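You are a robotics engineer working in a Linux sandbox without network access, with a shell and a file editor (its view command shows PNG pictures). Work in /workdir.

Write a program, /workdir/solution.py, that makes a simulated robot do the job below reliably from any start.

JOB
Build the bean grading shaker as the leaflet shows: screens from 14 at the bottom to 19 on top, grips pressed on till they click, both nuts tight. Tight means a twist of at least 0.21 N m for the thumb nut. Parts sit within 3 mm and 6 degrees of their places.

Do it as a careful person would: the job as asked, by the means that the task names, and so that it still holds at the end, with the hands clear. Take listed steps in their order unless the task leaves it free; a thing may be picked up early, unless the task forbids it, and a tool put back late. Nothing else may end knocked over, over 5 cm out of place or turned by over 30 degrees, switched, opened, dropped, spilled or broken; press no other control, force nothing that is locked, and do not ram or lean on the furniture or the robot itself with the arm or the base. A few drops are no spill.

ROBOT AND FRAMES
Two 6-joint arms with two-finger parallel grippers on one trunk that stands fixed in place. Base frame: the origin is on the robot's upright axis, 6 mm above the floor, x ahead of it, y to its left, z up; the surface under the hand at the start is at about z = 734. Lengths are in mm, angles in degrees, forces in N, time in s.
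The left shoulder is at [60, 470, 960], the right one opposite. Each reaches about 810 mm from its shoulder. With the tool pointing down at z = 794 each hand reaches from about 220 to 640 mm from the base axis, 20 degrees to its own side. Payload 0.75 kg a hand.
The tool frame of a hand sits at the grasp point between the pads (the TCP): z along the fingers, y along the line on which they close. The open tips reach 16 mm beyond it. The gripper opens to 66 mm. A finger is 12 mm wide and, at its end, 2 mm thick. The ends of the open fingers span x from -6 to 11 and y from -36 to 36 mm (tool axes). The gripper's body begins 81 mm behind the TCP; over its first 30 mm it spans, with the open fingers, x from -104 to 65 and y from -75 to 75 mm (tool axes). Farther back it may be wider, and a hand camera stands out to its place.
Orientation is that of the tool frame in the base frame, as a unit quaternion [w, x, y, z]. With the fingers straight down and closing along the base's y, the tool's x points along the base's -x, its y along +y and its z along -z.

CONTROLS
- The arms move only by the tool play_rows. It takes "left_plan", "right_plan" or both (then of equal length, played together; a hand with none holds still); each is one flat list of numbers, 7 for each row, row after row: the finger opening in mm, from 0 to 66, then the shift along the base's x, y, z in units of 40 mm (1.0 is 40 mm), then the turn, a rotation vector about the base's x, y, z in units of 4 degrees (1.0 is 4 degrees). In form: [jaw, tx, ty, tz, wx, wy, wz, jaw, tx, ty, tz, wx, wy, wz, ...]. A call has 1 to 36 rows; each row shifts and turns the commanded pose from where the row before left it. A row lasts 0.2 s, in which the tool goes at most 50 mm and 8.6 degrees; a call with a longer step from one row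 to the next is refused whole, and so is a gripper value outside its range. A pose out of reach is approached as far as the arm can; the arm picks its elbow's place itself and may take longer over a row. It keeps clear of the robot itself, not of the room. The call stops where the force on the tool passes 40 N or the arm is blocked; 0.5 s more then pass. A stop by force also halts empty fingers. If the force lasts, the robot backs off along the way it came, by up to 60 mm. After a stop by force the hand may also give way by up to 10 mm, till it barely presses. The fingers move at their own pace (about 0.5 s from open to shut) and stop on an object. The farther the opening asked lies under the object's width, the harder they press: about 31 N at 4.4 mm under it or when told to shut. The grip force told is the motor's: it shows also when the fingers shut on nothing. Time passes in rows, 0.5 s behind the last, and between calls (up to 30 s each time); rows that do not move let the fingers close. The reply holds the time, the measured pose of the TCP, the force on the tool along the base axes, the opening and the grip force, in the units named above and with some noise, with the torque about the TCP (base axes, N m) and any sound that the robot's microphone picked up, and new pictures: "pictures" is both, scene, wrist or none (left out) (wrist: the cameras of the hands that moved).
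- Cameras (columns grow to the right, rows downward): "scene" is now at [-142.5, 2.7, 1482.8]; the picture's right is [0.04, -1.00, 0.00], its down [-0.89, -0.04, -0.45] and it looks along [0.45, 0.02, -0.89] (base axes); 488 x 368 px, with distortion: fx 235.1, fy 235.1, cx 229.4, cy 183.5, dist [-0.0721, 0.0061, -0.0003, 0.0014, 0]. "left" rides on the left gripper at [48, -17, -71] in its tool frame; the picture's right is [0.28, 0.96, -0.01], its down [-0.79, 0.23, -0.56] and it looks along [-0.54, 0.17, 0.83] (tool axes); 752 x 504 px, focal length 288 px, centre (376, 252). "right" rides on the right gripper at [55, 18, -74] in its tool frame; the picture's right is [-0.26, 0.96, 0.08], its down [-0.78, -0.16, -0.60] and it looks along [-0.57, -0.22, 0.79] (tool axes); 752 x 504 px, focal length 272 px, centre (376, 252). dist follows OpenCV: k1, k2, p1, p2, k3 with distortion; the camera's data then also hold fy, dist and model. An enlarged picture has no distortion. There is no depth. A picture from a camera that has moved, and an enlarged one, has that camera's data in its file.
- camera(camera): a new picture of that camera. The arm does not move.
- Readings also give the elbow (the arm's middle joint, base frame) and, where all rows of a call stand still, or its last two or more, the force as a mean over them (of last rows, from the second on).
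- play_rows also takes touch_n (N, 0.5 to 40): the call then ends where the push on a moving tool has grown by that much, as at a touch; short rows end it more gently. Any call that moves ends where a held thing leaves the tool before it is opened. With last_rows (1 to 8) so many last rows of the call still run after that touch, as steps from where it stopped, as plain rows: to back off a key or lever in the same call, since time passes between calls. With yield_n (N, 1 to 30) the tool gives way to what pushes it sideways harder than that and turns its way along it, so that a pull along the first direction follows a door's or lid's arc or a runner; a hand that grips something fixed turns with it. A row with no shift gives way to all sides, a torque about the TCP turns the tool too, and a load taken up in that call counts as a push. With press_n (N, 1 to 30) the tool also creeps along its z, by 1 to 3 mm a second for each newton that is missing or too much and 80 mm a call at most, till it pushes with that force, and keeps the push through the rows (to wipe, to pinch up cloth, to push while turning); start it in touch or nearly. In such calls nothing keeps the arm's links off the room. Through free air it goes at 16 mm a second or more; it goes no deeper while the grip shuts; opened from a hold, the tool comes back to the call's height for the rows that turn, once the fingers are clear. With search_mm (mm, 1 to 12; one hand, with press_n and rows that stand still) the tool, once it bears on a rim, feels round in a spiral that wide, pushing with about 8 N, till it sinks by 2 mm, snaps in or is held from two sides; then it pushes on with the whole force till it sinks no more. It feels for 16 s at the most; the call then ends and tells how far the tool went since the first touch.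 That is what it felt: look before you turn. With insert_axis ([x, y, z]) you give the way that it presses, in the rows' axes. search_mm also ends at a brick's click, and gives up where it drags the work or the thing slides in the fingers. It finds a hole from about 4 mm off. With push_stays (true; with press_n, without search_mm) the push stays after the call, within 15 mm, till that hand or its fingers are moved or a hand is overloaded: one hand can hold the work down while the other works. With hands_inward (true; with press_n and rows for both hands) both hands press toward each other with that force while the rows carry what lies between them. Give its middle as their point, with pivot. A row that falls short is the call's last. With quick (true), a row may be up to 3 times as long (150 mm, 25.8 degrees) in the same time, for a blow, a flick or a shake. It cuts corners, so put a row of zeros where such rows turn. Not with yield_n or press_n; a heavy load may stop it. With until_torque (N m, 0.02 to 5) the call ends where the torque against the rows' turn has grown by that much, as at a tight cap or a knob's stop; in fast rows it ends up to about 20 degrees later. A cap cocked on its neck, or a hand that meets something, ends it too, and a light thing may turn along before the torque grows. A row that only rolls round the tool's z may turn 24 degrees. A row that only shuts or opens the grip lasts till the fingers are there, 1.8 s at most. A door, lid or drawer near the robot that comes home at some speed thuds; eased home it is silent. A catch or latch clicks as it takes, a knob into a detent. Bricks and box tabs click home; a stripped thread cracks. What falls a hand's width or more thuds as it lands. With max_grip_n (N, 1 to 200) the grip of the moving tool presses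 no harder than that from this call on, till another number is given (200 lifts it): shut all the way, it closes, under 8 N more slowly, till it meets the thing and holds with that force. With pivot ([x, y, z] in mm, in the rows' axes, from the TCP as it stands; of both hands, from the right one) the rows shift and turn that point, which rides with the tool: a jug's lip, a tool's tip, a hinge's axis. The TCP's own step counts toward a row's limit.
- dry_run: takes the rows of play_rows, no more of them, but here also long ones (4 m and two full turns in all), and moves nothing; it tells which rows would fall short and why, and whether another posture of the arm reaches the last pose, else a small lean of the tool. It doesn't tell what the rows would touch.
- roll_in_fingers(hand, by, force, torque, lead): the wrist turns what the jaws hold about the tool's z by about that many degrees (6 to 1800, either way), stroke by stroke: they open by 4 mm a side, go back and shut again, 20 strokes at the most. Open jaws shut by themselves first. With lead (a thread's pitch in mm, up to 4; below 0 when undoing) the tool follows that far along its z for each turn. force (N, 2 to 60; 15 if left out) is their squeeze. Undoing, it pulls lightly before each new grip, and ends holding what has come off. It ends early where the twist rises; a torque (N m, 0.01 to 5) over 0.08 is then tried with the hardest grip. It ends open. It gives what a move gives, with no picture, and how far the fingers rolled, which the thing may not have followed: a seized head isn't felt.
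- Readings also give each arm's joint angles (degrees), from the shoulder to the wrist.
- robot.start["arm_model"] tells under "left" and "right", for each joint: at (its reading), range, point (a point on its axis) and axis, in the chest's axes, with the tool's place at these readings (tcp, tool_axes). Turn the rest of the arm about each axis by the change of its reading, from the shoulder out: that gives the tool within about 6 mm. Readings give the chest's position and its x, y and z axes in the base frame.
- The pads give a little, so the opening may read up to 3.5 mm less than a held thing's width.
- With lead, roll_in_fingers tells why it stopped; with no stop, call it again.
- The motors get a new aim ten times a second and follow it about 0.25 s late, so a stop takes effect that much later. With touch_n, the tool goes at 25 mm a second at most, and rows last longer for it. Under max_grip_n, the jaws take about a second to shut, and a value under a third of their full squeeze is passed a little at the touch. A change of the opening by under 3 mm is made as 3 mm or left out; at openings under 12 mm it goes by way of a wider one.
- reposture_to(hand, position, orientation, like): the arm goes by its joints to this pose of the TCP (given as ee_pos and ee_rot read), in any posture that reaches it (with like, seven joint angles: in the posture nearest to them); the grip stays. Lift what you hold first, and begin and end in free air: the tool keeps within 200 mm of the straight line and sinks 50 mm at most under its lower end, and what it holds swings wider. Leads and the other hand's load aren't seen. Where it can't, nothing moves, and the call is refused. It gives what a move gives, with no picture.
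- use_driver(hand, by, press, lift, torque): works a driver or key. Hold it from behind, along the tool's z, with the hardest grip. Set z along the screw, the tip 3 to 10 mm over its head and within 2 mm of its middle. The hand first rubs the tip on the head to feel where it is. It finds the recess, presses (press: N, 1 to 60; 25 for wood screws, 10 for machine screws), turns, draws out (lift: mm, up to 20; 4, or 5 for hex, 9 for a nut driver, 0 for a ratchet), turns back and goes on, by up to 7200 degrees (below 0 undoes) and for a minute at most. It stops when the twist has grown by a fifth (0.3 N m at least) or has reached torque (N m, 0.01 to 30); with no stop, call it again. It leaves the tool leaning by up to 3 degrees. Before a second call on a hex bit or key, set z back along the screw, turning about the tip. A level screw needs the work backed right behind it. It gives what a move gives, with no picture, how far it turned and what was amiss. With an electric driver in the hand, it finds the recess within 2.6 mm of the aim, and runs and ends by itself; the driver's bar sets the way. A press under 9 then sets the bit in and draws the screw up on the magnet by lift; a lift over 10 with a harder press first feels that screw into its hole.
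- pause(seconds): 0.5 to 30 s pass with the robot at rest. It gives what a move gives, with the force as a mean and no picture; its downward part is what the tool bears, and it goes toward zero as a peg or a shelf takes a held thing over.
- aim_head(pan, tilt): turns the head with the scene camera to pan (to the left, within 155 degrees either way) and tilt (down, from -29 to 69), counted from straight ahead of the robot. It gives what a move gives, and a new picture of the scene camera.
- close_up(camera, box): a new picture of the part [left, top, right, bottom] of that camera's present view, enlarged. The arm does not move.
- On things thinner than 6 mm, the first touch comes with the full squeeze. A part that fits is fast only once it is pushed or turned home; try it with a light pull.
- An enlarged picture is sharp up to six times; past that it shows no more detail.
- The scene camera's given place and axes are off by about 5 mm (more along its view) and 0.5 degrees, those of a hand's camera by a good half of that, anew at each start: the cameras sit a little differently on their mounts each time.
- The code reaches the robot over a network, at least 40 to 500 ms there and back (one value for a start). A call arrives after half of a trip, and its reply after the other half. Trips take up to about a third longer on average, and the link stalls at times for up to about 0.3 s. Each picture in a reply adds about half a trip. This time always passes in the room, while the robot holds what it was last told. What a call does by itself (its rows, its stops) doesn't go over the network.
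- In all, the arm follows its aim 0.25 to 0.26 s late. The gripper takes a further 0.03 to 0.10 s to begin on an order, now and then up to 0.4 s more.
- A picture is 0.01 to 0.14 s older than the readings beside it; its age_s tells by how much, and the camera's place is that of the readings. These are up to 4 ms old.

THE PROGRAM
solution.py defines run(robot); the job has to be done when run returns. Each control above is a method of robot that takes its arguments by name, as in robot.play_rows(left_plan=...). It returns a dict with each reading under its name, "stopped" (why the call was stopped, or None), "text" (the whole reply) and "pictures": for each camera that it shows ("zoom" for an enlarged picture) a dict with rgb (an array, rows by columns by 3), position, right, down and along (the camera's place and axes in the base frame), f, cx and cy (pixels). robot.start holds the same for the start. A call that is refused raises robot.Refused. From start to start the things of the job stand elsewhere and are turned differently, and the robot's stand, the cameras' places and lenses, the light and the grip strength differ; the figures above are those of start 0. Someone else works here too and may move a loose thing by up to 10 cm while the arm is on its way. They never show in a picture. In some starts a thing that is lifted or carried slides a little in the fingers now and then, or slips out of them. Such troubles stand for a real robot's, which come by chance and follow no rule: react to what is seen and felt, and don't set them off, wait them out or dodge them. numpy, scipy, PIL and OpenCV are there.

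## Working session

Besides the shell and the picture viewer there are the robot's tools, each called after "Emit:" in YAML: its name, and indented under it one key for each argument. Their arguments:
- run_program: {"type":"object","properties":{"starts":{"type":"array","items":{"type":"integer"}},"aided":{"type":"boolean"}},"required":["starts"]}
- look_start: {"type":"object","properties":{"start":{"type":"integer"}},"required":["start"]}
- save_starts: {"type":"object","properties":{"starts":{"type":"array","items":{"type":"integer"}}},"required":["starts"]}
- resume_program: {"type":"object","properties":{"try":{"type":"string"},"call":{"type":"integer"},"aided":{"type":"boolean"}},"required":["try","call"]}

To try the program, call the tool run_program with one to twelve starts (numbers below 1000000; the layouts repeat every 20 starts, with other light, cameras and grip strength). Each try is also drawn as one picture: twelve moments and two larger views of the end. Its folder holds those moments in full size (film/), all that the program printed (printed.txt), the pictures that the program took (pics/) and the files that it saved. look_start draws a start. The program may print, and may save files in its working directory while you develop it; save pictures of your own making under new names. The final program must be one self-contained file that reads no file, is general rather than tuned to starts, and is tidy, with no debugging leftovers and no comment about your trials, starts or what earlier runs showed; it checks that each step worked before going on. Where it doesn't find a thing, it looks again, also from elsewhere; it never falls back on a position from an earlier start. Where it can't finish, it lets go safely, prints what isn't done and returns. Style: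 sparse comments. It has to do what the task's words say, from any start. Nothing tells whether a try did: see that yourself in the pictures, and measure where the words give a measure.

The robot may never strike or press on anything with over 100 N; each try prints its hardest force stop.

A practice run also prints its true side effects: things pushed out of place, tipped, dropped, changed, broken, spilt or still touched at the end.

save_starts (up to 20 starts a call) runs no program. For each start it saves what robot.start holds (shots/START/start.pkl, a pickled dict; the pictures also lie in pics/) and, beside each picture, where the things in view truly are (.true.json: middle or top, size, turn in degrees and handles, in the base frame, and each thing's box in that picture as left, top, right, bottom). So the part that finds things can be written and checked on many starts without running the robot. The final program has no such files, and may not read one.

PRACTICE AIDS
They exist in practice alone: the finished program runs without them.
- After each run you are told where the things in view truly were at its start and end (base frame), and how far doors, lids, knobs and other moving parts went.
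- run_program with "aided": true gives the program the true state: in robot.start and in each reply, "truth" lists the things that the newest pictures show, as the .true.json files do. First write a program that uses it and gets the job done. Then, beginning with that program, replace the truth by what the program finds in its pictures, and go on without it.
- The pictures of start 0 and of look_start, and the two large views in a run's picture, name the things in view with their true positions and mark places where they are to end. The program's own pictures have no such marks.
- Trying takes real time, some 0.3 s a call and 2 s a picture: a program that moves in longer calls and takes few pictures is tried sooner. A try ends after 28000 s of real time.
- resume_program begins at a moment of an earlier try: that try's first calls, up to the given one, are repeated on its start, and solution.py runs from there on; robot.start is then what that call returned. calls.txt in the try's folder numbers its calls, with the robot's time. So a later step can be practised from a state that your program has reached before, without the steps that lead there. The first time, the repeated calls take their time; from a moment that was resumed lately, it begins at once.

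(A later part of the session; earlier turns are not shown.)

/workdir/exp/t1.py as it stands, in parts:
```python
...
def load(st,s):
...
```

```bash
cd /workdir && ls -la . src exp runs && cat src/a_kin.py
```

```text
.:
total 48
drwxr-xr-x  8 agent agent 4096 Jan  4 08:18 .
drwxr-xr-x 22 root  root  4096 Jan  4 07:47 ..
drwxr-xr-x  2 agent agent 4096 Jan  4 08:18 exp
-rw-r--r--  1 agent agent  748 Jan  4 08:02 mont.py
drwxr-xr-x  2 agent agent 4096 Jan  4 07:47 pics
drwxr-xr-x 30 agent agent 4096 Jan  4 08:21 runs
drwxr-xr-x 22 agent agent 4096 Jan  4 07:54 shots
-rw-r--r--  1 agent agent 7232 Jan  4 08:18 solution.py
drwxr-xr-x  2 agent agent 4096 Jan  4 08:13 src
drwxr-xr-x  3 agent agent 4096 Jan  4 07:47 start0

exp:
total 60
drwxr-xr-x 2 agent agent 4096 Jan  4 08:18 .
drwxr-xr-x 8 agent agent 4096 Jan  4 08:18 ..
-rw-r--r-- 1 agent agent  545 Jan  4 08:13 dbg.py
-rw-r--r-- 1 agent agent  517 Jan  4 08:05 e1.py
-rw-r--r-- 1 agent agent 1894 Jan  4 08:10 e2.py
-rw-r--r-- 1 agent agent 1356 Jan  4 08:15 e3.py
-rw-r--r-- 1 agent agent 1061 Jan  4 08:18 e4.py
-rw-r--r-- 1 agent agent 1736 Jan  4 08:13 geo0.py
-rw-r--r-- 1 agent agent 1269 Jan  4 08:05 h0.py
-rw-r--r-- 1 agent agent  748 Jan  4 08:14 mont.py
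-rw-r--r-- 1 agent agent 1081 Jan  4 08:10 plot.py
-rw-r--r-- 1 agent agent 1055 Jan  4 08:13 t1.py
-rw-r--r-- 1 agent agent 3569 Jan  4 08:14 t2.py
-rw-r--r-- 1 agent agent 1402 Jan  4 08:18 t3.py
-rw-r--r-- 1 agent agent 2353 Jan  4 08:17 t4.py

runs:
total 120
drwxr-xr-x 30 agent agent 4096 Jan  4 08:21 .
drwxr-xr-x  8 agent agent 4096 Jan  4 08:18 ..
drwxr-xr-x  4 agent agent 4096 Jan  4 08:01 002_start0
drwxr-xr-x  4 agent agent 4096 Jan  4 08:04 003_start0
drwxr-xr-x  4 agent agent 4096 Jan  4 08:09 004_start0
drwxr-xr-x  4 agent agent 4096 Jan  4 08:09 004_start1
drwxr-xr-x  4 agent agent 4096 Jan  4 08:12 005_start0
drwxr-xr-x  4 agent agent 4096 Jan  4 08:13 005_start1
drwxr-xr-x  4 agent agent 4096 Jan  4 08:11 005_start13
drwxr-xr-x  4 agent agent 4096 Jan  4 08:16 006_start20
drwxr-xr-x  4 agent agent 4096 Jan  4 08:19 007_start10
drwxr-xr-x  4 agent agent 4096 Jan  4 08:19 007_start11
drwxr-xr-x  4 agent agent 4096 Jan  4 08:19 007_start2
drwxr-xr-x  4 agent agent 4096 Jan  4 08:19 007_start3
drwxr-xr-x  4 agent agent 4096 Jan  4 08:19 007_start4
drwxr-xr-x  4 agent agent 4096 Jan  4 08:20 007_start5
drwxr-xr-x  4 agent agent 4096 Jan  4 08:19 007_start6
drwxr-xr-x  4 agent agent 4096 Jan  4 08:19 007_start7
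drwxr-xr-x  4 agent agent 4096 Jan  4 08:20 007_start8
drwxr-xr-x  4 agent agent 4096 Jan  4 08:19 007_start9
drwxr-xr-x  4 agent agent 4096 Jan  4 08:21 008_start12
drwxr-xr-x  4 agent agent 4096 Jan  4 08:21 008_start13
drwxr-xr-x  4 agent agent 4096 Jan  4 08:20 008_start14
drwxr-xr-x  4 agent agent 4096 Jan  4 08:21 008_start15
drwxr-xr-x  4 agent agent 4096 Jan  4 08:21 008_start16
drwxr-xr-x  4 agent agent 4096 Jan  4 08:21 008_start17
drwxr-xr-x  4 agent agent 4096 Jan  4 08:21 008_start18
drwxr-xr-x  4 agent agent 4096 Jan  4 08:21 008_start19
drwxr-xr-x  4 agent agent 4096 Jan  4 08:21 008_start20
drwxr-xr-x  4 agent agent 4096 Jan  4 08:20 008_start21

src:
total 28
drwxr-xr-x 2 agent agent  4096 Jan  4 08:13 .
drwxr-xr-x 8 agent agent  4096 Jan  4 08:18 ..
-rw-r--r-- 1 agent agent  3008 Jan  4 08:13 a_kin.py
-rw-r--r-- 1 agent agent 14700 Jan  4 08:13 b_vision.py
import numpy as np
import cv2
from scipy.spatial import ConvexHull
from scipy.spatial.transform import Rotation

X, Y, Z = np.eye(3)
rad, deg = np.radians, np.degrees
norm = np.linalg.norm


def unit(v):
    v = np.asarray(v, float)
    return v / np.maximum(norm(v, axis=-1, keepdims=True), 1e-12)


def rot(vec):
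    return Rotation.from_rotvec(vec).as_matrix()


def rotvec(R):
    return Rotation.from_matrix(R[:3, :3]).as_rotvec()


def pose(p=(0, 0, 0), R=None):
    T = np.eye(4)
    T[:3, 3] = p
    if R is not None:
        T[:3, :3] = R
    return T


def inv(T):
    return pose(-T[:3, :3].T @ T[:3, 3], T[:3, :3].T)


def apply(T, P):
    return np.asarray(P, float) @ T[:3, :3].T + T[:3, 3]


def rz(a):
    c, s = np.cos(a), np.sin(a)
    return np.array([[c, -s, 0], [s, c, 0], [0, 0, 1]])


def ry(a):
    c, s = np.cos(a), np.sin(a)
    return np.array([[c, 0, s], [0, 1, 0], [-s, 0, c]])


def wrap(a):
    return (a + np.pi) % (2 * np.pi) - np.pi


def blend(A, B, t):
    return pose(A[:3, 3] + t * (B[:3, 3] - A[:3, 3]), rot(t * rotvec(B[:3, :3] @ A[:3, :3].T)) @ A[:3, :3])


def gap(A, B):
    """Distance in mm and angle in degrees between two poses."""
    return norm(A[:3, 3] - B[:3, 3]), deg(norm(rotvec(A[:3, :3] @ B[:3, :3].T)))


def shifted(T, d):
    return pose(T[:3, 3] + d, T[:3, :3])


UPPER, FORE, HAND, CRANK = 305.85, 300.0, 199.85, rad(11.227)
Q_MIN, Q_MAX = rad([-175, -104, 2, -175, -105, -175]), rad([175, 70, 178, 175, 126, 175])
SHOULDER = {'left': np.array([60., 470, 960]), 'right': np.array([60., -470, 960])}


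def chain(side, q):
    """Elbow, wrist, tool pose and joint axes for six joint angles."""
    A = rz(q[0])
    B = A @ ry(q[1] + q[2])
    C = B @ rz(q[3]) @ ry(q[4])
    elbow = SHOULDER[side] + UPPER * (A @ ry(q[1] + CRANK))[:, 2]
    wrist = elbow + FORE * B[:, 2]
    axes = np.array([Z, A[:, 1], A[:, 1], B[:, 2], C[:, 1], C[:, 2]])
    return elbow, wrist, pose(wrist + HAND * C[:, 2], C @ rz(q[5])), axes


def forward(side, q):
    return chain(side, q)[2]


def jacobian(side, q):
    elbow, wrist, T, axes = chain(side, q)
    points = np.array([SHOULDER[side], SHOULDER[side], elbow, wrist, wrist, wrist])
    return np.vstack([np.cross(axes, T[:3, 3] - points).T, axes.T])


def inverse(side, T, margin=0.0):
    """Joint angles with the elbow up and the wrist unflipped, or None."""
    w = T[:3, 3] - HAND * T[:3, 2] - SHOULDER[side]
    c = (w @ w - UPPER ** 2 - FORE ** 2) / (2 * UPPER * FORE)
    if abs(c) > np.cos(rad(2 * max(margin, 0))):
        return None
    bend = np.arccos(c)
    q0 = np.arctan2(w[1], w[0])
    q1 = np.arctan2(np.hypot(w[0], w[1]), w[2]) - np.arctan2(FORE * np.sin(bend), UPPER + FORE * c) - CRANK
    q2 = bend + CRANK
    M = (rz(q0) @ ry(q1 + q2)).T @ T[:3, :3]
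    q = np.array([q0, q1, q2, np.arctan2(M[1, 2], M[0, 2]), np.arccos(np.clip(M[2, 2], -1, 1)),
                  np.arctan2(M[2, 1], -M[2, 0])])
    return q if np.all((q > Q_MIN + rad(margin)) & (q < Q_MAX - rad(margin))) else None
```

```bash
cd /workdir && cat src/b_vision.py && cat exp/geo0.py exp/dbg.py exp/h0.py exp/e4.py
```

```text
# ---------------------------------------------------------------- shapes and edge fitting

def along(a, b, step):
    n = max(1, int(norm(b - a) / step))
    t = (np.arange(n)[:, None] + .5) / n
    return a + t * (b - a), np.tile(unit(b - a), (n, 1))


class Lathe:
    """A solid of revolution; profile rows are (radius, height, makes a visible crease)."""

    def __init__(self, profile, x=0.0):
        self.profile = np.array(profile, float)
        self.at = np.array([x, 0, 0.])
        r, z = self.profile[:, :2].T
        self.middle = self.at + Z * (z.min() + z.max()) / 2
        self.reach = np.hypot(r.max(), np.ptp(z) / 2)

    def edges(self, eye, step):
        out = []
        e = eye - self.at
        for r, z, crease in self.profile:
            if crease:
                a = np.linspace(0, 2 * np.pi, max(10, int(2 * np.pi * r / step)), endpoint=False)
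                c, s = np.cos(a), np.sin(a)
                out.append((self.at + np.c_[r * c, r * s, z + 0 * a], np.c_[-s, c, 0 * a]))
        for (r0, z0, _), (r1, z1, _) in zip(self.profile, self.profile[1:]):
            if z1 - z0 < .3 * step:
                continue
            c = (r0 + (r1 - r0) / (z1 - z0) * (e[2] - z0)) / max(np.hypot(e[0], e[1]), 1e-6)
            for sign in (-1, 1) if abs(c) < .97 else ():
                a = np.arctan2(e[1], e[0]) + sign * np.arccos(c)
                u = np.array([np.cos(a), np.sin(a), 0])
                out.append(along(self.at + r0 * u + z0 * Z, self.at + r1 * u + z1 * Z, step))
        return out

    def blocks(self, P, D, grow):
        P = P - self.at
        hit = np.zeros(len(P), bool)
        least = .5 / norm(D, axis=1)
        with np.errstate(all='ignore'):
            for (r0, z0, _), (r1, z1, _) in zip(self.profile, self.profile[1:]):
                if z0 == z1:
                    t = (z0 - P[:, 2]) / D[:, 2]
                    r = norm(P[:, :2] + t[:, None] * D[:, :2], axis=1)
                    hit |= (t > least) & (t < 1) & (r > min(r0, r1)) & (r < max(r0, r1))
                    continue
                k = (r1 - r0) / (z1 - z0)
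                r = r0 + k * (P[:, 2] - z0) + np.sign(z1 - z0) * grow
                a = D[:, 0] ** 2 + D[:, 1] ** 2 - (k * D[:, 2]) ** 2
                b = P[:, 0] * D[:, 0] + P[:, 1] * D[:, 1] - r * k * D[:, 2]
                root = np.sqrt(b * b - a * (P[:, 0] ** 2 + P[:, 1] ** 2 - r * r))
                for t in ((-b - root) / a, (-b + root) / a):
                    z = P[:, 2] + t * D[:, 2]
                    hit |= (t > least) & (t < 1) & (z > min(z0, z1)) & (z < max(z0, z1))
        return hit

    def cloud(self, step):
        out = []
        for a, b in zip(self.profile, self.profile[1:]):
            if b[1] > a[1]:
                for r, z in np.linspace(a[:2], b[:2], 2 + int((b[1] - a[1]) / step))[1:]:
                    t = np.linspace(0, 2 * np.pi, max(6, int(2 * np.pi * r / step)), endpoint=False)
                    out.append(self.at + np.c_[r * np.cos(t), r * np.sin(t), z + 0 * t])
        return np.vstack(out)


class Hull:
    """A convex solid; lines are its visible edges as pairs of corner numbers."""

    def __init__(self, corners, lines=()):
        self.corners = np.array(corners, float)
        self.lines = lines
        self.planes = np.unique(ConvexHull(self.corners).equations.round(5), axis=0)
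        self.middle = (self.corners.min(0) + self.corners.max(0)) / 2
        self.reach = norm(self.corners - self.middle, axis=1).max()

    def edges(self, eye, step):
        return [along(self.corners[i], self.corners[j], step) for i, j in self.lines]

    def distance(self, P):
        return (P @ self.planes[:, :3].T + self.planes[:, 3]).max(1)

    def blocks(self, P, D, grow):
        d = P @ self.planes[:, :3].T + self.planes[:, 3] - grow
        v = D @ self.planes[:, :3].T + 1e-12
        t = -d / v
        return np.where(v < 0, t, 0).max(1).clip(0) < np.where(v > 0, t, 1).min(1).clip(None, 1)

    def cloud(self, step):
        return np.vstack([self.corners] + [P for P, _ in self.edges(None, step)])


BOX_LINES = [(i, i + k) for i in range(8) for k in (1, 2, 4) if not i & k]


def box(xs, ys, zs, lines=()):
    return Hull([(x, y, z) for x in xs for y in ys for z in zs], lines)


class Frame:
    def __init__(self, T, parent=None, shapes=(), name=''):
        self.local, self.parent, self.shapes, self.name = T, parent, shapes, name

    @property
    def T(self):
        return self.local if self.parent is None else self.parent.T @ self.local

    @T.setter
    def T(self, T):
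        self.local = T if self.parent is None else inv(self.parent.T) @ T

    @property
    def p(self):
        return self.T[:3, 3].copy()

    def attach(self, parent):
        T = self.T
        self.parent = parent
        self.T = T

    def rides_on(self, other):
        return self is other or (self.parent is not None and self.parent.rides_on(other))


class View(Frame):
    """A picture, fixed to the frame of its camera."""

    def __init__(self, picture, camera):
        super().__init__(np.eye(4), camera)
        self.rgb = np.ascontiguousarray(picture['rgb'])
        self.smooth = cv2.GaussianBlur(self.rgb.astype(np.float32), (0, 0), .7)
        self.f = float(picture['f'])
        self.centre = np.array([picture['cx'], picture['cy']], float) - .5
        self.size = np.array(self.rgb.shape[1::-1])
        self.maps = {}

    def pixels(self, C):
        return self.f * C[..., :2] / np.maximum(C[..., 2:], 1) + self.centre

    def project(self, P):
        return self.pixels(apply(inv(self.T), P))

    def inside(self, uv, border=3):
        return np.all((uv > border) & (uv < self.size - 1 - border), axis=-1)

    def on_level(self, uv, z):
        d = (np.asarray(uv, float) - self.centre) / self.f
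        d = np.concatenate([d, np.ones_like(d[..., :1])], -1) @ self.T[:3, :3].T
        return self.p + d * ((z - self.p[2]) / d[..., 2:])

    def colours(self, uv):
        uv = np.asarray(uv, np.float32)
        flat = uv.reshape(-1, uv.shape[-2], 2)
        out = cv2.remap(self.smooth, flat, None, cv2.INTER_LINEAR, borderMode=cv2.BORDER_REPLICATE)
        return out.reshape(*uv.shape[:-1], 3)

    def edge_map(self, spread):
        """How near each pixel is to an edge, for eight edge directions."""
        if 'far' not in self.maps:
            root = np.sqrt(self.smooth + 12) * 22
            gx, gy = cv2.Sobel(root, -1, 1, 0) / 8, cv2.Sobel(root, -1, 0, 1) / 8
            best = np.argmax(gx * gx + gy * gy, 2)[..., None]
            gx, gy = np.take_along_axis(gx, best, 2)[..., 0], np.take_along_axis(gy, best, 2)[..., 0]
            low = max(1.5, 2.5 * np.median(np.hypot(gx, gy)))
            edge = cv2.Canny((gx * 50).astype(np.int16), (gy * 50).astype(np.int16), 50 * low, 90 * low, None, True) > 0
            angle = np.arctan2(gy, gx)
            self.maps['far'] = np.array([cv2.distanceTransform(
                (~(edge & (np.abs(np.sin(angle - k * np.pi / 8)) < .33))).astype(np.uint8), cv2.DIST_L2, 3)
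                for k in range(8)])
        return self.maps['far']


def outline(view, body, others, spacing):
    """The body's unhidden edge points in the world, with their pixels and normals in the picture."""
    T, eye = body.T, view.p
    e = apply(inv(T), eye)
    parts = [part for s in body.shapes for part in s.edges(e, max(.6, spacing * norm(e - s.middle) / view.f))]
    if not parts:
        return np.zeros((0, 3)), np.zeros((0, 2)), np.zeros((0, 2))
    P = apply(T, np.vstack([a for a, _ in parts]))
    tangent = np.vstack([b for _, b in parts]) @ T[:3, :3].T
    uv = view.project(P)
    ok = view.inside(uv) & ((P - eye) @ view.T[:3, 2] > 15)
    for other in {id(o): o for o in [body, *others]}.values():
        back = inv(other.T)
        Q, e = apply(back, P), apply(back, eye)
        D = e - Q
        for s in other.shapes:
            t = (np.sum((s.middle - Q) * D, 1) / np.sum(D * D, 1)).clip(0, 1)
            near = np.flatnonzero(ok & (norm(Q + t[:, None] * D - s.middle, axis=1) < s.reach + 1))
            if len(near):
                ok[near] = ~s.blocks(Q[near], D[near], -.03)
    d = view.project(P[ok] + .1 * tangent[ok]) - uv[ok]
    return P[ok], uv[ok], unit(d[:, ::-1] * [1, -1])


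def edge_candidates(view, uv, normal, reach, keep=5):
    """Offsets along each normal at which the colour changes, and how clearly."""
    s = np.arange(-reach - 1.5, reach + 1.6, .5)
    line = uv[:, None] + s[:, None] * normal[:, None]
    side = (normal[:, ::-1] * [1, -1])[:, None]
    c = sum(view.colours(line + k * side) for k in (-1.3, 0, 1.3)) / 3
    g = norm(c[:, 2:] - c[:, :-2], axis=2)
    clear = g * np.sqrt(130 / (c[:, 1:-1].mean(2) + 20))
    lo, mid, hi = g[:, :-2], g[:, 1:-1], g[:, 2:]
    peak = (mid > lo) & (mid >= hi)
    offset = s[2:-2] + .25 * (lo - hi) / np.minimum(lo - 2 * mid + hi, -1e-6) * peak
    strength = np.where(peak, (clear[:, 1:-1] - 2.5).clip(0), 0)
    best = np.argsort(-strength, 1)[:, :keep]
    strength = np.take_along_axis(strength, best, 1)
    return np.take_along_axis(offset, best, 1), strength / (strength + 6)


class Free:
    """A frame that a fit may move, with its spread in mm and degrees along the axes of `about`."""

    def __init__(self, frame, mm, degrees, about=None):
        self.frame, self.first = frame, frame.local
        self.offset = np.eye(4) if about is None else inv(frame.T) @ about
        self.sigma = np.r_[np.ones(3) * mm, rad(np.ones(3) * degrees)] + 1e-6
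        self.x = np.zeros(6)

    def set(self, x):
        self.x = x
        self.frame.local = self.first @ self.offset @ pose(x[:3], rot(x[3:])) @ inv(self.offset)

    def sign(self, view, body):
        return int(body.rides_on(self.frame)) - int(view.rides_on(self.frame))

    def slopes(self, P, g):
        A = self.frame.T @ self.offset
        R = A[:3, :3] @ rot(-self.x[3:])
        return np.c_[g @ R, np.cross(P - A[:3, 3], g) @ R]


def fit(pairs, frees, others, reaches=(6, 2.5), spacing=4):
    """Moves the free frames till the bodies' edges lie on the pictures' edges; returns the spreads left."""
    prior = 1 / np.concatenate([f.sigma for f in frees]) ** 2
    H = np.diag(prior)
    for reach in reaches:
        seen = []
        for view, body in pairs:
            P, uv, n = outline(view, body, others, spacing)
            if len(P):
                offset, strength = edge_candidates(view, uv, n, reach)
                seen.append((view, body, apply(inv(body.T), P), n, np.sum(uv * n, 1)[:, None] + offset, strength))
        for width in np.geomspace(reach * .6, max(.5, reach * .2), 5):
            x = np.concatenate([f.x for f in frees])
            H, b = np.diag(prior), -prior * x
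            for view, body, local, n, targets, strength in seen:
                P, V = apply(body.T, local), view.T
                C = apply(inv(V), P)
                miss = targets - np.sum(view.pixels(C) * n, 1)[:, None]
                weight = strength / (1 + (miss / width) ** 2 / 2) ** 2
                pick = np.argmax(weight, 1)[:, None]
                miss, weight = np.take_along_axis(miss, pick, 1)[:, 0], np.take_along_axis(weight, pick, 1)[:, 0]
                depth = np.maximum(C[:, 2:], 10)
                g = (np.c_[n, -np.sum(n * C[:, :2] / depth, 1)] * view.f / depth) @ V[:3, :3].T
                signs = [f.sign(view, body) for f in frees]
                columns = np.flatnonzero(np.repeat(signs, 6))
                if len(columns):
                    J = np.hstack([s * f.slopes(P, g) for s, f in zip(signs, frees) if s])
                    H[np.ix_(columns, columns)] += J.T @ (J * weight[:, None])
                    b[columns] += J.T @ (weight * miss)
            for f, part in zip(frees, (x + np.linalg.solve(H, b)).reshape(-1, 6)):
                f.set(part)
    return np.sqrt(np.diag(np.linalg.inv(H))).reshape(-1, 6)


def support(pairs, others, within=1.3):
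    """The share of the expected edge points that the pictures confirm, and their number."""
    good = []
    for view, body in pairs:
        P, uv, n = outline(view, body, others, 3)
        if len(P):
            offset, strength = edge_candidates(view, uv, n, within + 1, 2)
            good.append(((np.abs(offset) < within) & (strength > .2)).any(1))
    good = np.concatenate(good) if good else np.zeros(0)
    return (good.mean() if len(good) else 0.0), len(good)


def search(pairs, free, others, tries=3000, points=260, seed=0):
    """A coarse search over one frame's whole spread, by annealed sampling."""
    rng = np.random.default_rng(seed)
    free.set(np.zeros(6))
    A = free.frame.T @ free.offset
    groups = {}
    for view, body in pairs:
        if free.sign(view, body):
            P, _, n = outline(view, body, others, 4)
            groups.setdefault((view, free.sign(view, body)), []).append(np.c_[apply(inv(A), P), n])
    groups = {key: np.vstack(rows) for key, rows in groups.items()}
    total = sum(len(rows) for rows in groups.values())
    if total < 8:
        return 0.0
    groups = {key: rows[rng.random(len(rows)) < points / total].astype(np.float32) for key, rows in groups.items()}
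    total = sum(len(rows) for rows in groups.values())
    x = rng.normal(size=(tries, 6)) * free.sigma
    x[0] = 0
    for spread in (10, 7, 5, 3.5, 2.5, 1.8, 1.5):
        R = rot(x[:, 3:])
        score = np.zeros(len(x))
        for (view, sign), rows in groups.items():
            M = inv(view.T) @ A
            turn = R if sign > 0 else R.transpose(0, 2, 1)
            move = x[:, :3] if sign > 0 else -np.einsum('kij,kj->ki', turn, x[:, :3])
            C = rows[:, :3] @ (M[:3, :3] @ turn).transpose(0, 2, 1).astype(np.float32)
            C += apply(M, move)[:, None].astype(np.float32)
            scale = np.float32(view.f) / np.maximum(C[..., 2], 1)
            u, v = [(C[..., k] * scale + np.float32(view.centre[k] + .5)).astype(np.int32) for k in (0, 1)]
            uc, vc = u.clip(0, view.size[0] - 1), v.clip(0, view.size[1] - 1)
            way = np.round(np.arctan2(rows[:, 4], rows[:, 3]) * 8 / np.pi).astype(int) % 8
            far = view.edge_map(spread)[way, vc, uc]
            score += np.where((u == uc) & (v == vc), 1 / (1 + (far / spread) ** 2), .35).sum(1) / total
        score -= .002 * np.sum((x / free.sigma) ** 2, 1)
        order = np.argsort(-score)
        best, top = x[order[0]], score[order[0]]
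        elite = x[order[:tries // 40]]
        a, b, c = rng.integers(len(elite), size=(3, tries // 2))
        x = elite[a] + (elite[b] - elite[c]) * rng.uniform(0, .6, (len(a), 1))
        x = np.vstack([elite, x + rng.normal(size=x.shape) * free.sigma * .012 * spread])
    free.set(best)
    return top

G=dict(R=48,wall=2.5,H=35,sp=5,spr=45,floor=6,board=12,rodx=68,rodr=6,sh=245,tipr=4,top=280,ch=1.2,pinx=101,pinr=4.5,pinh=30,pint=3.3,pinc=3,ringo=48,ringi=45.5,ringh=18,
  lidR=48,lid0=5,lid1=9,knob=12,lidH=31,barl=82,barw=12.5,barh=13.5,hole=4.7,bufr=10.5,bufh=15.5,bufi=4.5,nutr=13.5,nuth=15.5,nuti=4,bx=120,by=60)
def shapes(kind,s,G=G):
    g=type('g',(),G)
    L=lambda rows,x=0:Lathe(np.array(rows,float)*[s,s,1],x*s)
    if kind in('screen','pan'):
        return [L([(0,0,0),(g.spr,0,0),(g.spr,g.sp,0),(g.R,g.sp,1),(g.R,g.H,1),(g.R-g.wall,g.H,1),(g.R-g.wall,g.floor,1),(0,g.floor,0)])]
    if kind=='lid':
        return [L([(0,0,0),(g.spr,0,0),(g.spr,g.lid0,0),(g.lidR,g.lid0,1),(g.lidR,g.lid1,1),(g.knob,g.lid1,1),(g.knob,g.lidH,1),(0,g.lidH,0)])]
    if kind=='buffer': return [L([(g.bufi,0,0),(g.bufr,0,1),(g.bufr,g.bufh,1),(g.bufi,g.bufh,1),(g.bufi,0,0)])]
    if kind=='nut': return [L([(g.nuti,0,0),(g.nutr,0,1),(g.nutr,g.nuth,1),(g.nuti,g.nuth,1),(g.nuti,0,0)])]
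    if kind=='bar':
        return [box((-g.barl*s,g.barl*s),(-g.barw*s,g.barw*s),(0,g.barh*s),BOX_LINES)]+[L([(g.hole,g.barh,1),(g.hole,0,0)],k*g.rodx) for k in(-1,1)]
    if kind=='base':
        o=[box((-g.bx*s,g.bx*s),(-g.by*s,g.by*s),(0,g.board*s),BOX_LINES),L([(g.ringo,g.board,0),(g.ringo,g.ringh,1),(g.ringi,g.ringh,1),(g.ringi,g.board,0)])]
        for k in(-1,1):
            o.append(L([(g.rodr,g.board,0),(g.rodr,g.sh,1),(g.tipr,g.sh,1),(g.tipr,g.top-g.ch,0),(g.tipr-g.ch,g.top,1),(0,g.top,0)],k*g.rodx))
            o.append(L([(g.pinr,g.board,0),(g.pinr,g.pinh-g.pinc,0),(g.pint,g.pinh,1),(0,g.pinh,0)],k*g.pinx))
        return o
    if kind=='grip': return [L([(4.5,0,1),(12.5,0,1),(12.5,24,0),(15.5,29,0),(15.5,43,0),(12,48,1),(0,48,0)])]
def camT(p): 
    U,_,V=np.linalg.svd(np.array([p['right'],p['down'],p['along']]).T); return pose(p['position'],U@V)
def readT(r,side): return pose(r[side+'_ee_pos'],Rotation.from_quat(np.roll(r[side+'_ee_rot'],-1)).as_matrix())
def draw(view,bodies,others,k=2,spacing=4):
    im=cv2.resize(view.rgb[...,::-1],None,fx=k,fy=k,interpolation=cv2.INTER_CUBIC)
    for b in bodies:
        P,uv,n=outline(view,b,others,spacing)
        for u in uv: cv2.circle(im,tuple(int(v) for v in ((u+.5)*k-.5)*16),12,(255,0,255),-1,cv2.LINE_AA,4)
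    return im
import pickle
DOWN=ry(np.pi)
class A0:
    def __init__(s,robot,side):
        s.robot=robot; s.side=side; s.r=robot.start; s.jaw=66; s.cmd=s.T()
    def T(s,r=None):
        r=r or s.r; q=r[s.side+'_ee_rot']
        return pose(r[s.side+'_ee_pos'],Rotation.from_quat([*q[1:],q[0]]).as_matrix())
    def play(s,Ts,**kw):
        for i in range(0,len(Ts),36):
            rows=[]
            for T in Ts[i:i+36]:
                rows+=[s.jaw,*((T[:3,3]-s.cmd[:3,3])/40),*(deg(rotvec(T[:3,:3]@s.cmd[:3,:3].T))/4)]; s.cmd=T
            s.r=s.robot.play_rows(**{s.side+'_plan':[float(v) for v in rows]},**kw)
            if s.r['stopped']: print('STOP',s.r['stopped'])
        return s.r
    def line(s,T,v=35,**kw):
        d,a=gap(T,s.cmd); n=max(1,int(np.ceil(max(d/v,a/7))))
        return s.play([blend(s.cmd,T,(k+1)/n) for k in range(n)],**kw)
    def joint(s,T,**kw):
        q0=inverse(s.side,s.cmd,-3); q1=inverse(s.side,T)
        n=1
        while True:
            Ts=[forward(s.side,q0+(q1-q0)*k/n) for k in range(n+1)]
            g=np.array([gap(a,b) for a,b in zip(Ts,Ts[1:])]).max(0)
            if g[0]<40 and g[1]<8: break
            n+=1
        return s.play(Ts[1:],**kw)
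def slim(r): return {k:v for k,v in r.items() if k not in('pictures','truth')}
def run(robot):
    log=[]
    def keep(tag,r): log.append((tag,r)); return r
    arms={s:A0(robot,s) for s in('left','right')}
    keep('start',robot.start)
    for s,a in arms.items():
        g=1 if s=='left' else -1
        a.line(pose([*a.cmd[:2,3],1085],DOWN))
        keep('park',a.joint(pose([330,470*g,1080],rz(rad(-65*g))@DOWN),pictures='wrist'))
    r=keep('head',robot.aim_head(pan=0,tilt=50)); p=r['pictures']['scene']
    k=850/p['f']
    for P in [(370,330),(370,-20),(370,-370),(640,370),(640,-20),(640,-410)]:
        keep('tile',zoom(robot,'scene',p,[*P,745],k))
    by=np.mean([t['centre'][1] for t in robot.start['truth'] if 'screen' in t['name']])
    keep('base',zoom(robot,'scene',p,[450,by,885],1100/p['f']))
    for s,a in arms.items():
        g=1 if s=='left' else -1
        for P,yaw,lean,roll in [((340,by+230*g,1085),50,25,-45),((400,by+330*g,890),40,5,70)]:
            a.joint(pose(P,rz(rad(-g*yaw))@ry(-rad(lean))@rz(rad(-g*roll))@DOWN)); keep('view',a.play([a.cmd],pictures='wrist'))
    pickle.dump(log,open('log.pkl','wb'))
```

```bash
cd /workdir && cat exp/e2.py exp/t1.py exp/t3.py exp/mont.py; ls runs/007_start2 runs/007_start2/pics; python3 -c "
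import pickle
for i in (0,1):
  try:
    print(pickle.load(open(f'/tmp/geo{i}.pkl','rb'))[0])
  except Exception as e: print(e)"
```

```text
def zoom(robot,cam,p,P,k):
    d=np.array(P,float)-p['position']; x=np.array([d@p['right'],d@p['down']])/(d@p['along'])
    if 'dist' in p: r2=x@x; x=x*(1+p['dist'][0]*r2+p['dist'][1]*r2*r2)
    c=x*p['f']+[p['cx'],p['cy']]; H,W=p['rgb'].shape[:2]; w,h=W/k/2,H/k/2
    c=np.clip(c,[w,h],[W-w,H-h])
    return robot.close_up(camera=cam,box=[int(c[0]-w),int(c[1]-h),int(c[0]+w),int(c[1]+h)])
def run(robot):
    log=[]
    def keep(tag,r): log.append((tag,r)); return r
    arms={s:A0(robot,s) for s in('left','right')}
    keep('start',robot.start)
    for s,a in arms.items():
        g=1 if s=='left' else -1
        a.line(pose([*a.cmd[:2,3],1085],DOWN))
        keep('park',a.joint(pose([330,470*g,1080],rz(rad(-65*g))@DOWN),pictures='wrist'))
    r=keep('head',robot.aim_head(pan=0,tilt=50)); p=r['pictures']['scene']
    k=850/p['f']
    for P in [(330,330),(330,-20),(330,-370),(620,370),(620,-20),(620,-410)]:
        keep('tile',zoom(robot,'scene',p,[*P,745],k))
    base=[t for _,r in log for t in r['truth'] if t['name']=='shaker base'][0]
    keep('base',zoom(robot,'scene',p,base['centre'],1150/p['f']))
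    by=base['centre'][1]
    rng=np.random.default_rng(1)
    for s,a in arms.items():
        g=1 if s=='left' else -1
        n=0
        while n<NV:
            P=np.array([rng.uniform(280,540),by+g*rng.uniform(300,430),rng.uniform(830,1000)])
            if n>=NV*0.7: P=np.array([rng.uniform(300,460),by+g*rng.uniform(0,300),rng.uniform(1075,1110)])
            T=pose(P,rz(rad(-g*rng.uniform(10,90)))@ry(-rad(rng.uniform(-5,35)))@rz(rad(rng.uniform(-75,75)-g*30))@DOWN)
            if inverse(s,T,8) is None: continue
            if P[2]>1070 and a.cmd[2,3]<1070: a.joint(pose([330,by+g*350,1090],DOWN))
            a.joint(T); keep('view',robot.camera(camera=s)); n+=1
        a.joint(pose([330,470*g,1090],rz(rad(-65*g))@DOWN))
    pickle.dump(log,open('log.pkl','wb'))
for f in 'src/a_kin.py src/b_vision.py exp/geo0.py exp/dbg.py'.split(): exec(open(f).read())
import pickle,time,sys
from mont import mont
def load(st,s):
    log=pickle.load(open(f'runs/005_start{st}/log.pkl','rb'))
    bodies=[]
    for t in log[0][1]['truth'][:16]:
        kind=t['name'].split()[-1]
        if kind=='grip': continue
        b=Frame(pose([*t['centre'][:2],t['foot_top_z'][0]],rz(rad(t['yaw']))),shapes=shapes(kind,s),name=t['name']); b.kind=kind; bodies.append(b)
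    cam=Frame(camT([r for t,r in log if t=='head'][0]['pictures']['scene']))
    tiles=[View(r['pictures']['zoom'],cam) for t,r in log if t in('tile','base')]
    return log,bodies,cam,tiles
if __name__=='__main__':
    log,bodies,cam,tiles=load(0,1.032)
    pairs=[(v,b) for v in tiles for b in bodies]
    t=time.time(); f=Free(cam,6,.5); print(search(pairs,f,bodies),time.time()-t)
    print(fit(pairs,[f],bodies),f.x[:3],deg(f.x[3:]),time.time()-t,support(pairs,bodies))
    mont([draw(v,bodies,bodies) for v in (tiles[6],tiles[1],tiles[2],tiles[3])],'/tmp/a.png',2)
exec(open('exp/t1.py').read().split("if __name__")[0])
np.set_printoptions(precision=2,suppress=True,linewidth=170)
def feats(side,T):
    q=inverse(side,T,-3); J=jacobian(side,q); el,wr,_,ax=chain(side,q); R=T[:3,:3]
    S=SHOULDER[side]; com=[(.8,(S+el)/2+(el-S)*.2,1),(.75,(el+wr)/2,2),(.9,wr+R[:,2]*85-R[:,0]*8,5)]
    pts=[S,S,el,wr,wr,wr]
    tau=np.array([sum(np.cross(c-pts[j],-Z*m*9.81e-3)@ax[j] for m,c,k in com if k>=j) for j in range(6)])
    M=np.zeros((6,6)); M[:3,:3]=R; M[3:,3:]=R*rad(1)
    return np.hstack([J*rad(1),J*rad(1)*tau,M,np.diag([1,1,1,rad(1),rad(1),rad(1)])[:,:3]]),tau
sig=np.r_[[.7,1,1,2,3,3],[0.01,.3,.5,2,2,2],[3]*3,[.3]*3,[6]*3]
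for st in (0,1):
  D=pickle.load(open(f'/tmp/err{st}.pkl','rb'))
  for side in('left','right'):
    A=[];y=[]
    for s,Tr,Tt,r in D:
        if s!=side: continue
        F,tau=feats(side,Tr); W=np.r_[[1/.7]*3,[1/rad(.2)]*3]
        A.append(F*W[:,None]); y.append(np.r_[Tt[:3,3]-Tr[:3,3],rotvec(Tt[:3,:3]@Tr[:3,:3].T)]*W)
    A=np.vstack(A);y=np.concatenate(y); w=np.ones(len(y))
    for _ in range(5):
        x=np.linalg.solve(A.T@(A*w[:,None])+np.diag(1/sig**2),A.T@(w*y)); w=1/(1+((y-A@x)/2)**2)
    res=((y-A@x).reshape(-1,6)/W)*np.r_[1,1,1,[57.3]*3]
    print(st,side,len(res),'off',x[:6],'sag',x[6:12],'mount',x[12:18],x[18:]); print('  rms',np.sqrt((res**2).mean(0)),'med',np.median(abs(res),0),'max',abs(res).max(0))
print(tau)
import sys,cv2,numpy as np
def mont(files,out,cols=3,scale=1.0,label=True):
    ims=[cv2.imread(f) if isinstance(f,str) else f for f in files]
    ims=[cv2.resize(i,None,fx=scale,fy=scale,interpolation=cv2.INTER_CUBIC if scale>1 else cv2.INTER_AREA) for i in ims]
    h=max(i.shape[0] for i in ims); w=max(i.shape[1] for i in ims)
    rows=(len(ims)+cols-1)//cols
    M=np.zeros((rows*h,cols*w,3),np.uint8)
    for k,i in enumerate(ims):
        if label and isinstance(files[k],str): cv2.putText(i,files[k].split('/')[-1][:-4],(3,14),0,0.5,(0,255,255),1)
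        M[k//cols*h:k//cols*h+i.shape[0],k%cols*w:k%cols*w+i.shape[1]]=i
    cv2.imwrite(out,M)
if __name__=='__main__':
    mont(sys.argv[4:],sys.argv[1],int(sys.argv[2]),float(sys.argv[3]))
runs/007_start2:
calls.txt
film
film.png
log.pkl
pics
printed.txt
solution.py

runs/007_start2/pics:
000_left.json
000_left.png
000_right.json
000_right.png
000_scene.json
000_scene.png
002_left.json
002_left.png
005_right.json
005_right.png
006_scene.json
006_scene.png
007_zoom.json
007_zoom.png
008_zoom.json
008_zoom.png
009_zoom.json
009_zoom.png
010_zoom.json
010_zoom.png
011_zoom.json
011_zoom.png
012_zoom.json
012_zoom.png
013_zoom.json
013_zoom.png
016_left.json
016_left.png
018_left.json
018_left.png
021_right.json
021_right.png
024_right.json
024_right.png
{'R': np.float64(47.84157381288388), 'wall': np.float64(2.0149618515483456), 'H': np.float64(34.15889735711926), 'sp': np.float64(6.7302243597237785), 'spr': 45, 'floor': np.float64(5.60498421677574), 'board': np.float64(15.92932851660297), 'rodx': np.float64(65.67307198671075), 'rodr': np.float64(6.659231718727493), 'sh': np.float64(238.620712758874), 'tipr': np.float64(3.5591128084549104), 'top': np.float64(279.4684819034755), 'ch': np.float64(0.775685866412042), 'pinx': np.float64(100.37213749353197), 'pinr': np.float64(4.7530582040106415), 'pinh': np.float64(37.843355719431955), 'pint': np.float64(3.346126107142136), 'pinc': np.float64(2.3128881064111178), 'ringo': np.float64(48.517009885218634), 'ringi': np.float64(45.475443364007894), 'ringh': np.float64(25.138429394206035), 'lidR': np.float64(47.86254106029189), 'lid0': np.float64(10.189914275934234), 'lid1': np.float64(10.261881999701858), 'knob': np.float64(11.07639306782267), 'lidH': np.float64(29.45841252845642), 'barl': np.float64(81.86561182589007), 'barw': np.float64(12.579988340056907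), 'barh': np.float64(13.115855822249781), 'hole': np.float64(4.254611399276574), 'bufr': np.float64(10.382650222533325), 'bufh': np.float64(14.475737420693612), 'bufi': np.float64(3.69536536706353), 'nutr': np.float64(13.346264815326398), 'nuth': np.float64(14.835284894332862), 'nuti': np.float64(3.732878328544198), 'bx': np.float64(120.35863835116751), 'by': np.float64(59.28341726242626)}
{'R': np.float64(47.95467857045342), 'wall': np.float64(2.4348924351546395), 'H': np.float64(34.565522451744826), 'sp': np.float64(7.497616241581028), 'spr': 45, 'floor': np.float64(9.418250570432058), 'board': np.float64(15.832021197118344), 'rodx': np.float64(65.51330259150086), 'rodr': np.float64(6.648976012351349), 'sh': np.float64(237.52281354846644), 'tipr': np.float64(3.6579031814551994), 'top': np.float64(278.1323611252958), 'ch': np.float64(0.9973544762736397), 'pinx': np.float64(100.11308117661285), 'pinr': np.float64(4.744246091345113), 'pinh': np.float64(37.44831531634828), 'pint': np.float64(3.2335885798393504), 'pinc': np.float64(2.522397694937419), 'ringo': np.float64(48.264045604630304), 'ringi': np.float64(45.72137506627641), 'ringh': np.float64(24.79382558508972), 'lidR': np.float64(47.531136132685525), 'lid0': np.float64(10.83776388971581), 'lid1': np.float64(10.917570583364414), 'knob': np.float64(11.179784166906906), 'lidH': np.float64(30.378430676449714), 'barl': np.float64(81.38147431188277), 'barw': np.float64(12.51282787254993), 'barh': np.float64(11.632563948257921), 'hole': np.float64(4.369425667783103), 'bufr': np.float64(10.491901047309165), 'bufh': np.float64(14.27513981707472), 'bufi': np.float64(3.8906668832808995), 'nutr': np.float64(13.322035064441526), 'nuth': np.float64(14.642412929593354), 'nuti': np.float64(3.7107595444732304), 'bx': np.float64(120.0853083879431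), 'by': np.float64(59.025878754964396)}
```

View /workdir/start0/pics/000_scene.png

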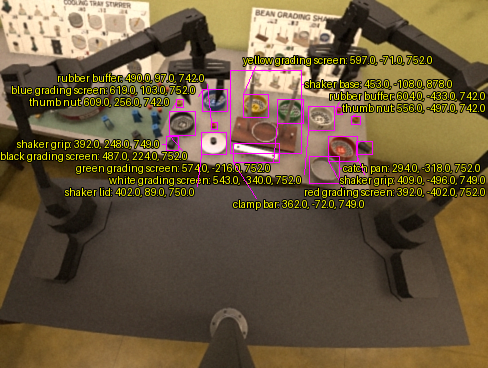

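```bash
cd /workdir && P=runs/007_start2/pics; python3 mont.py /tmp/a.png 3 1.3 $P/010_zoom.png $P/011_zoom.png $P/012_zoom.png $P/007_zoom.png $P/008_zoom.png $P/009_zoom.png
```

```text
(no output)
```

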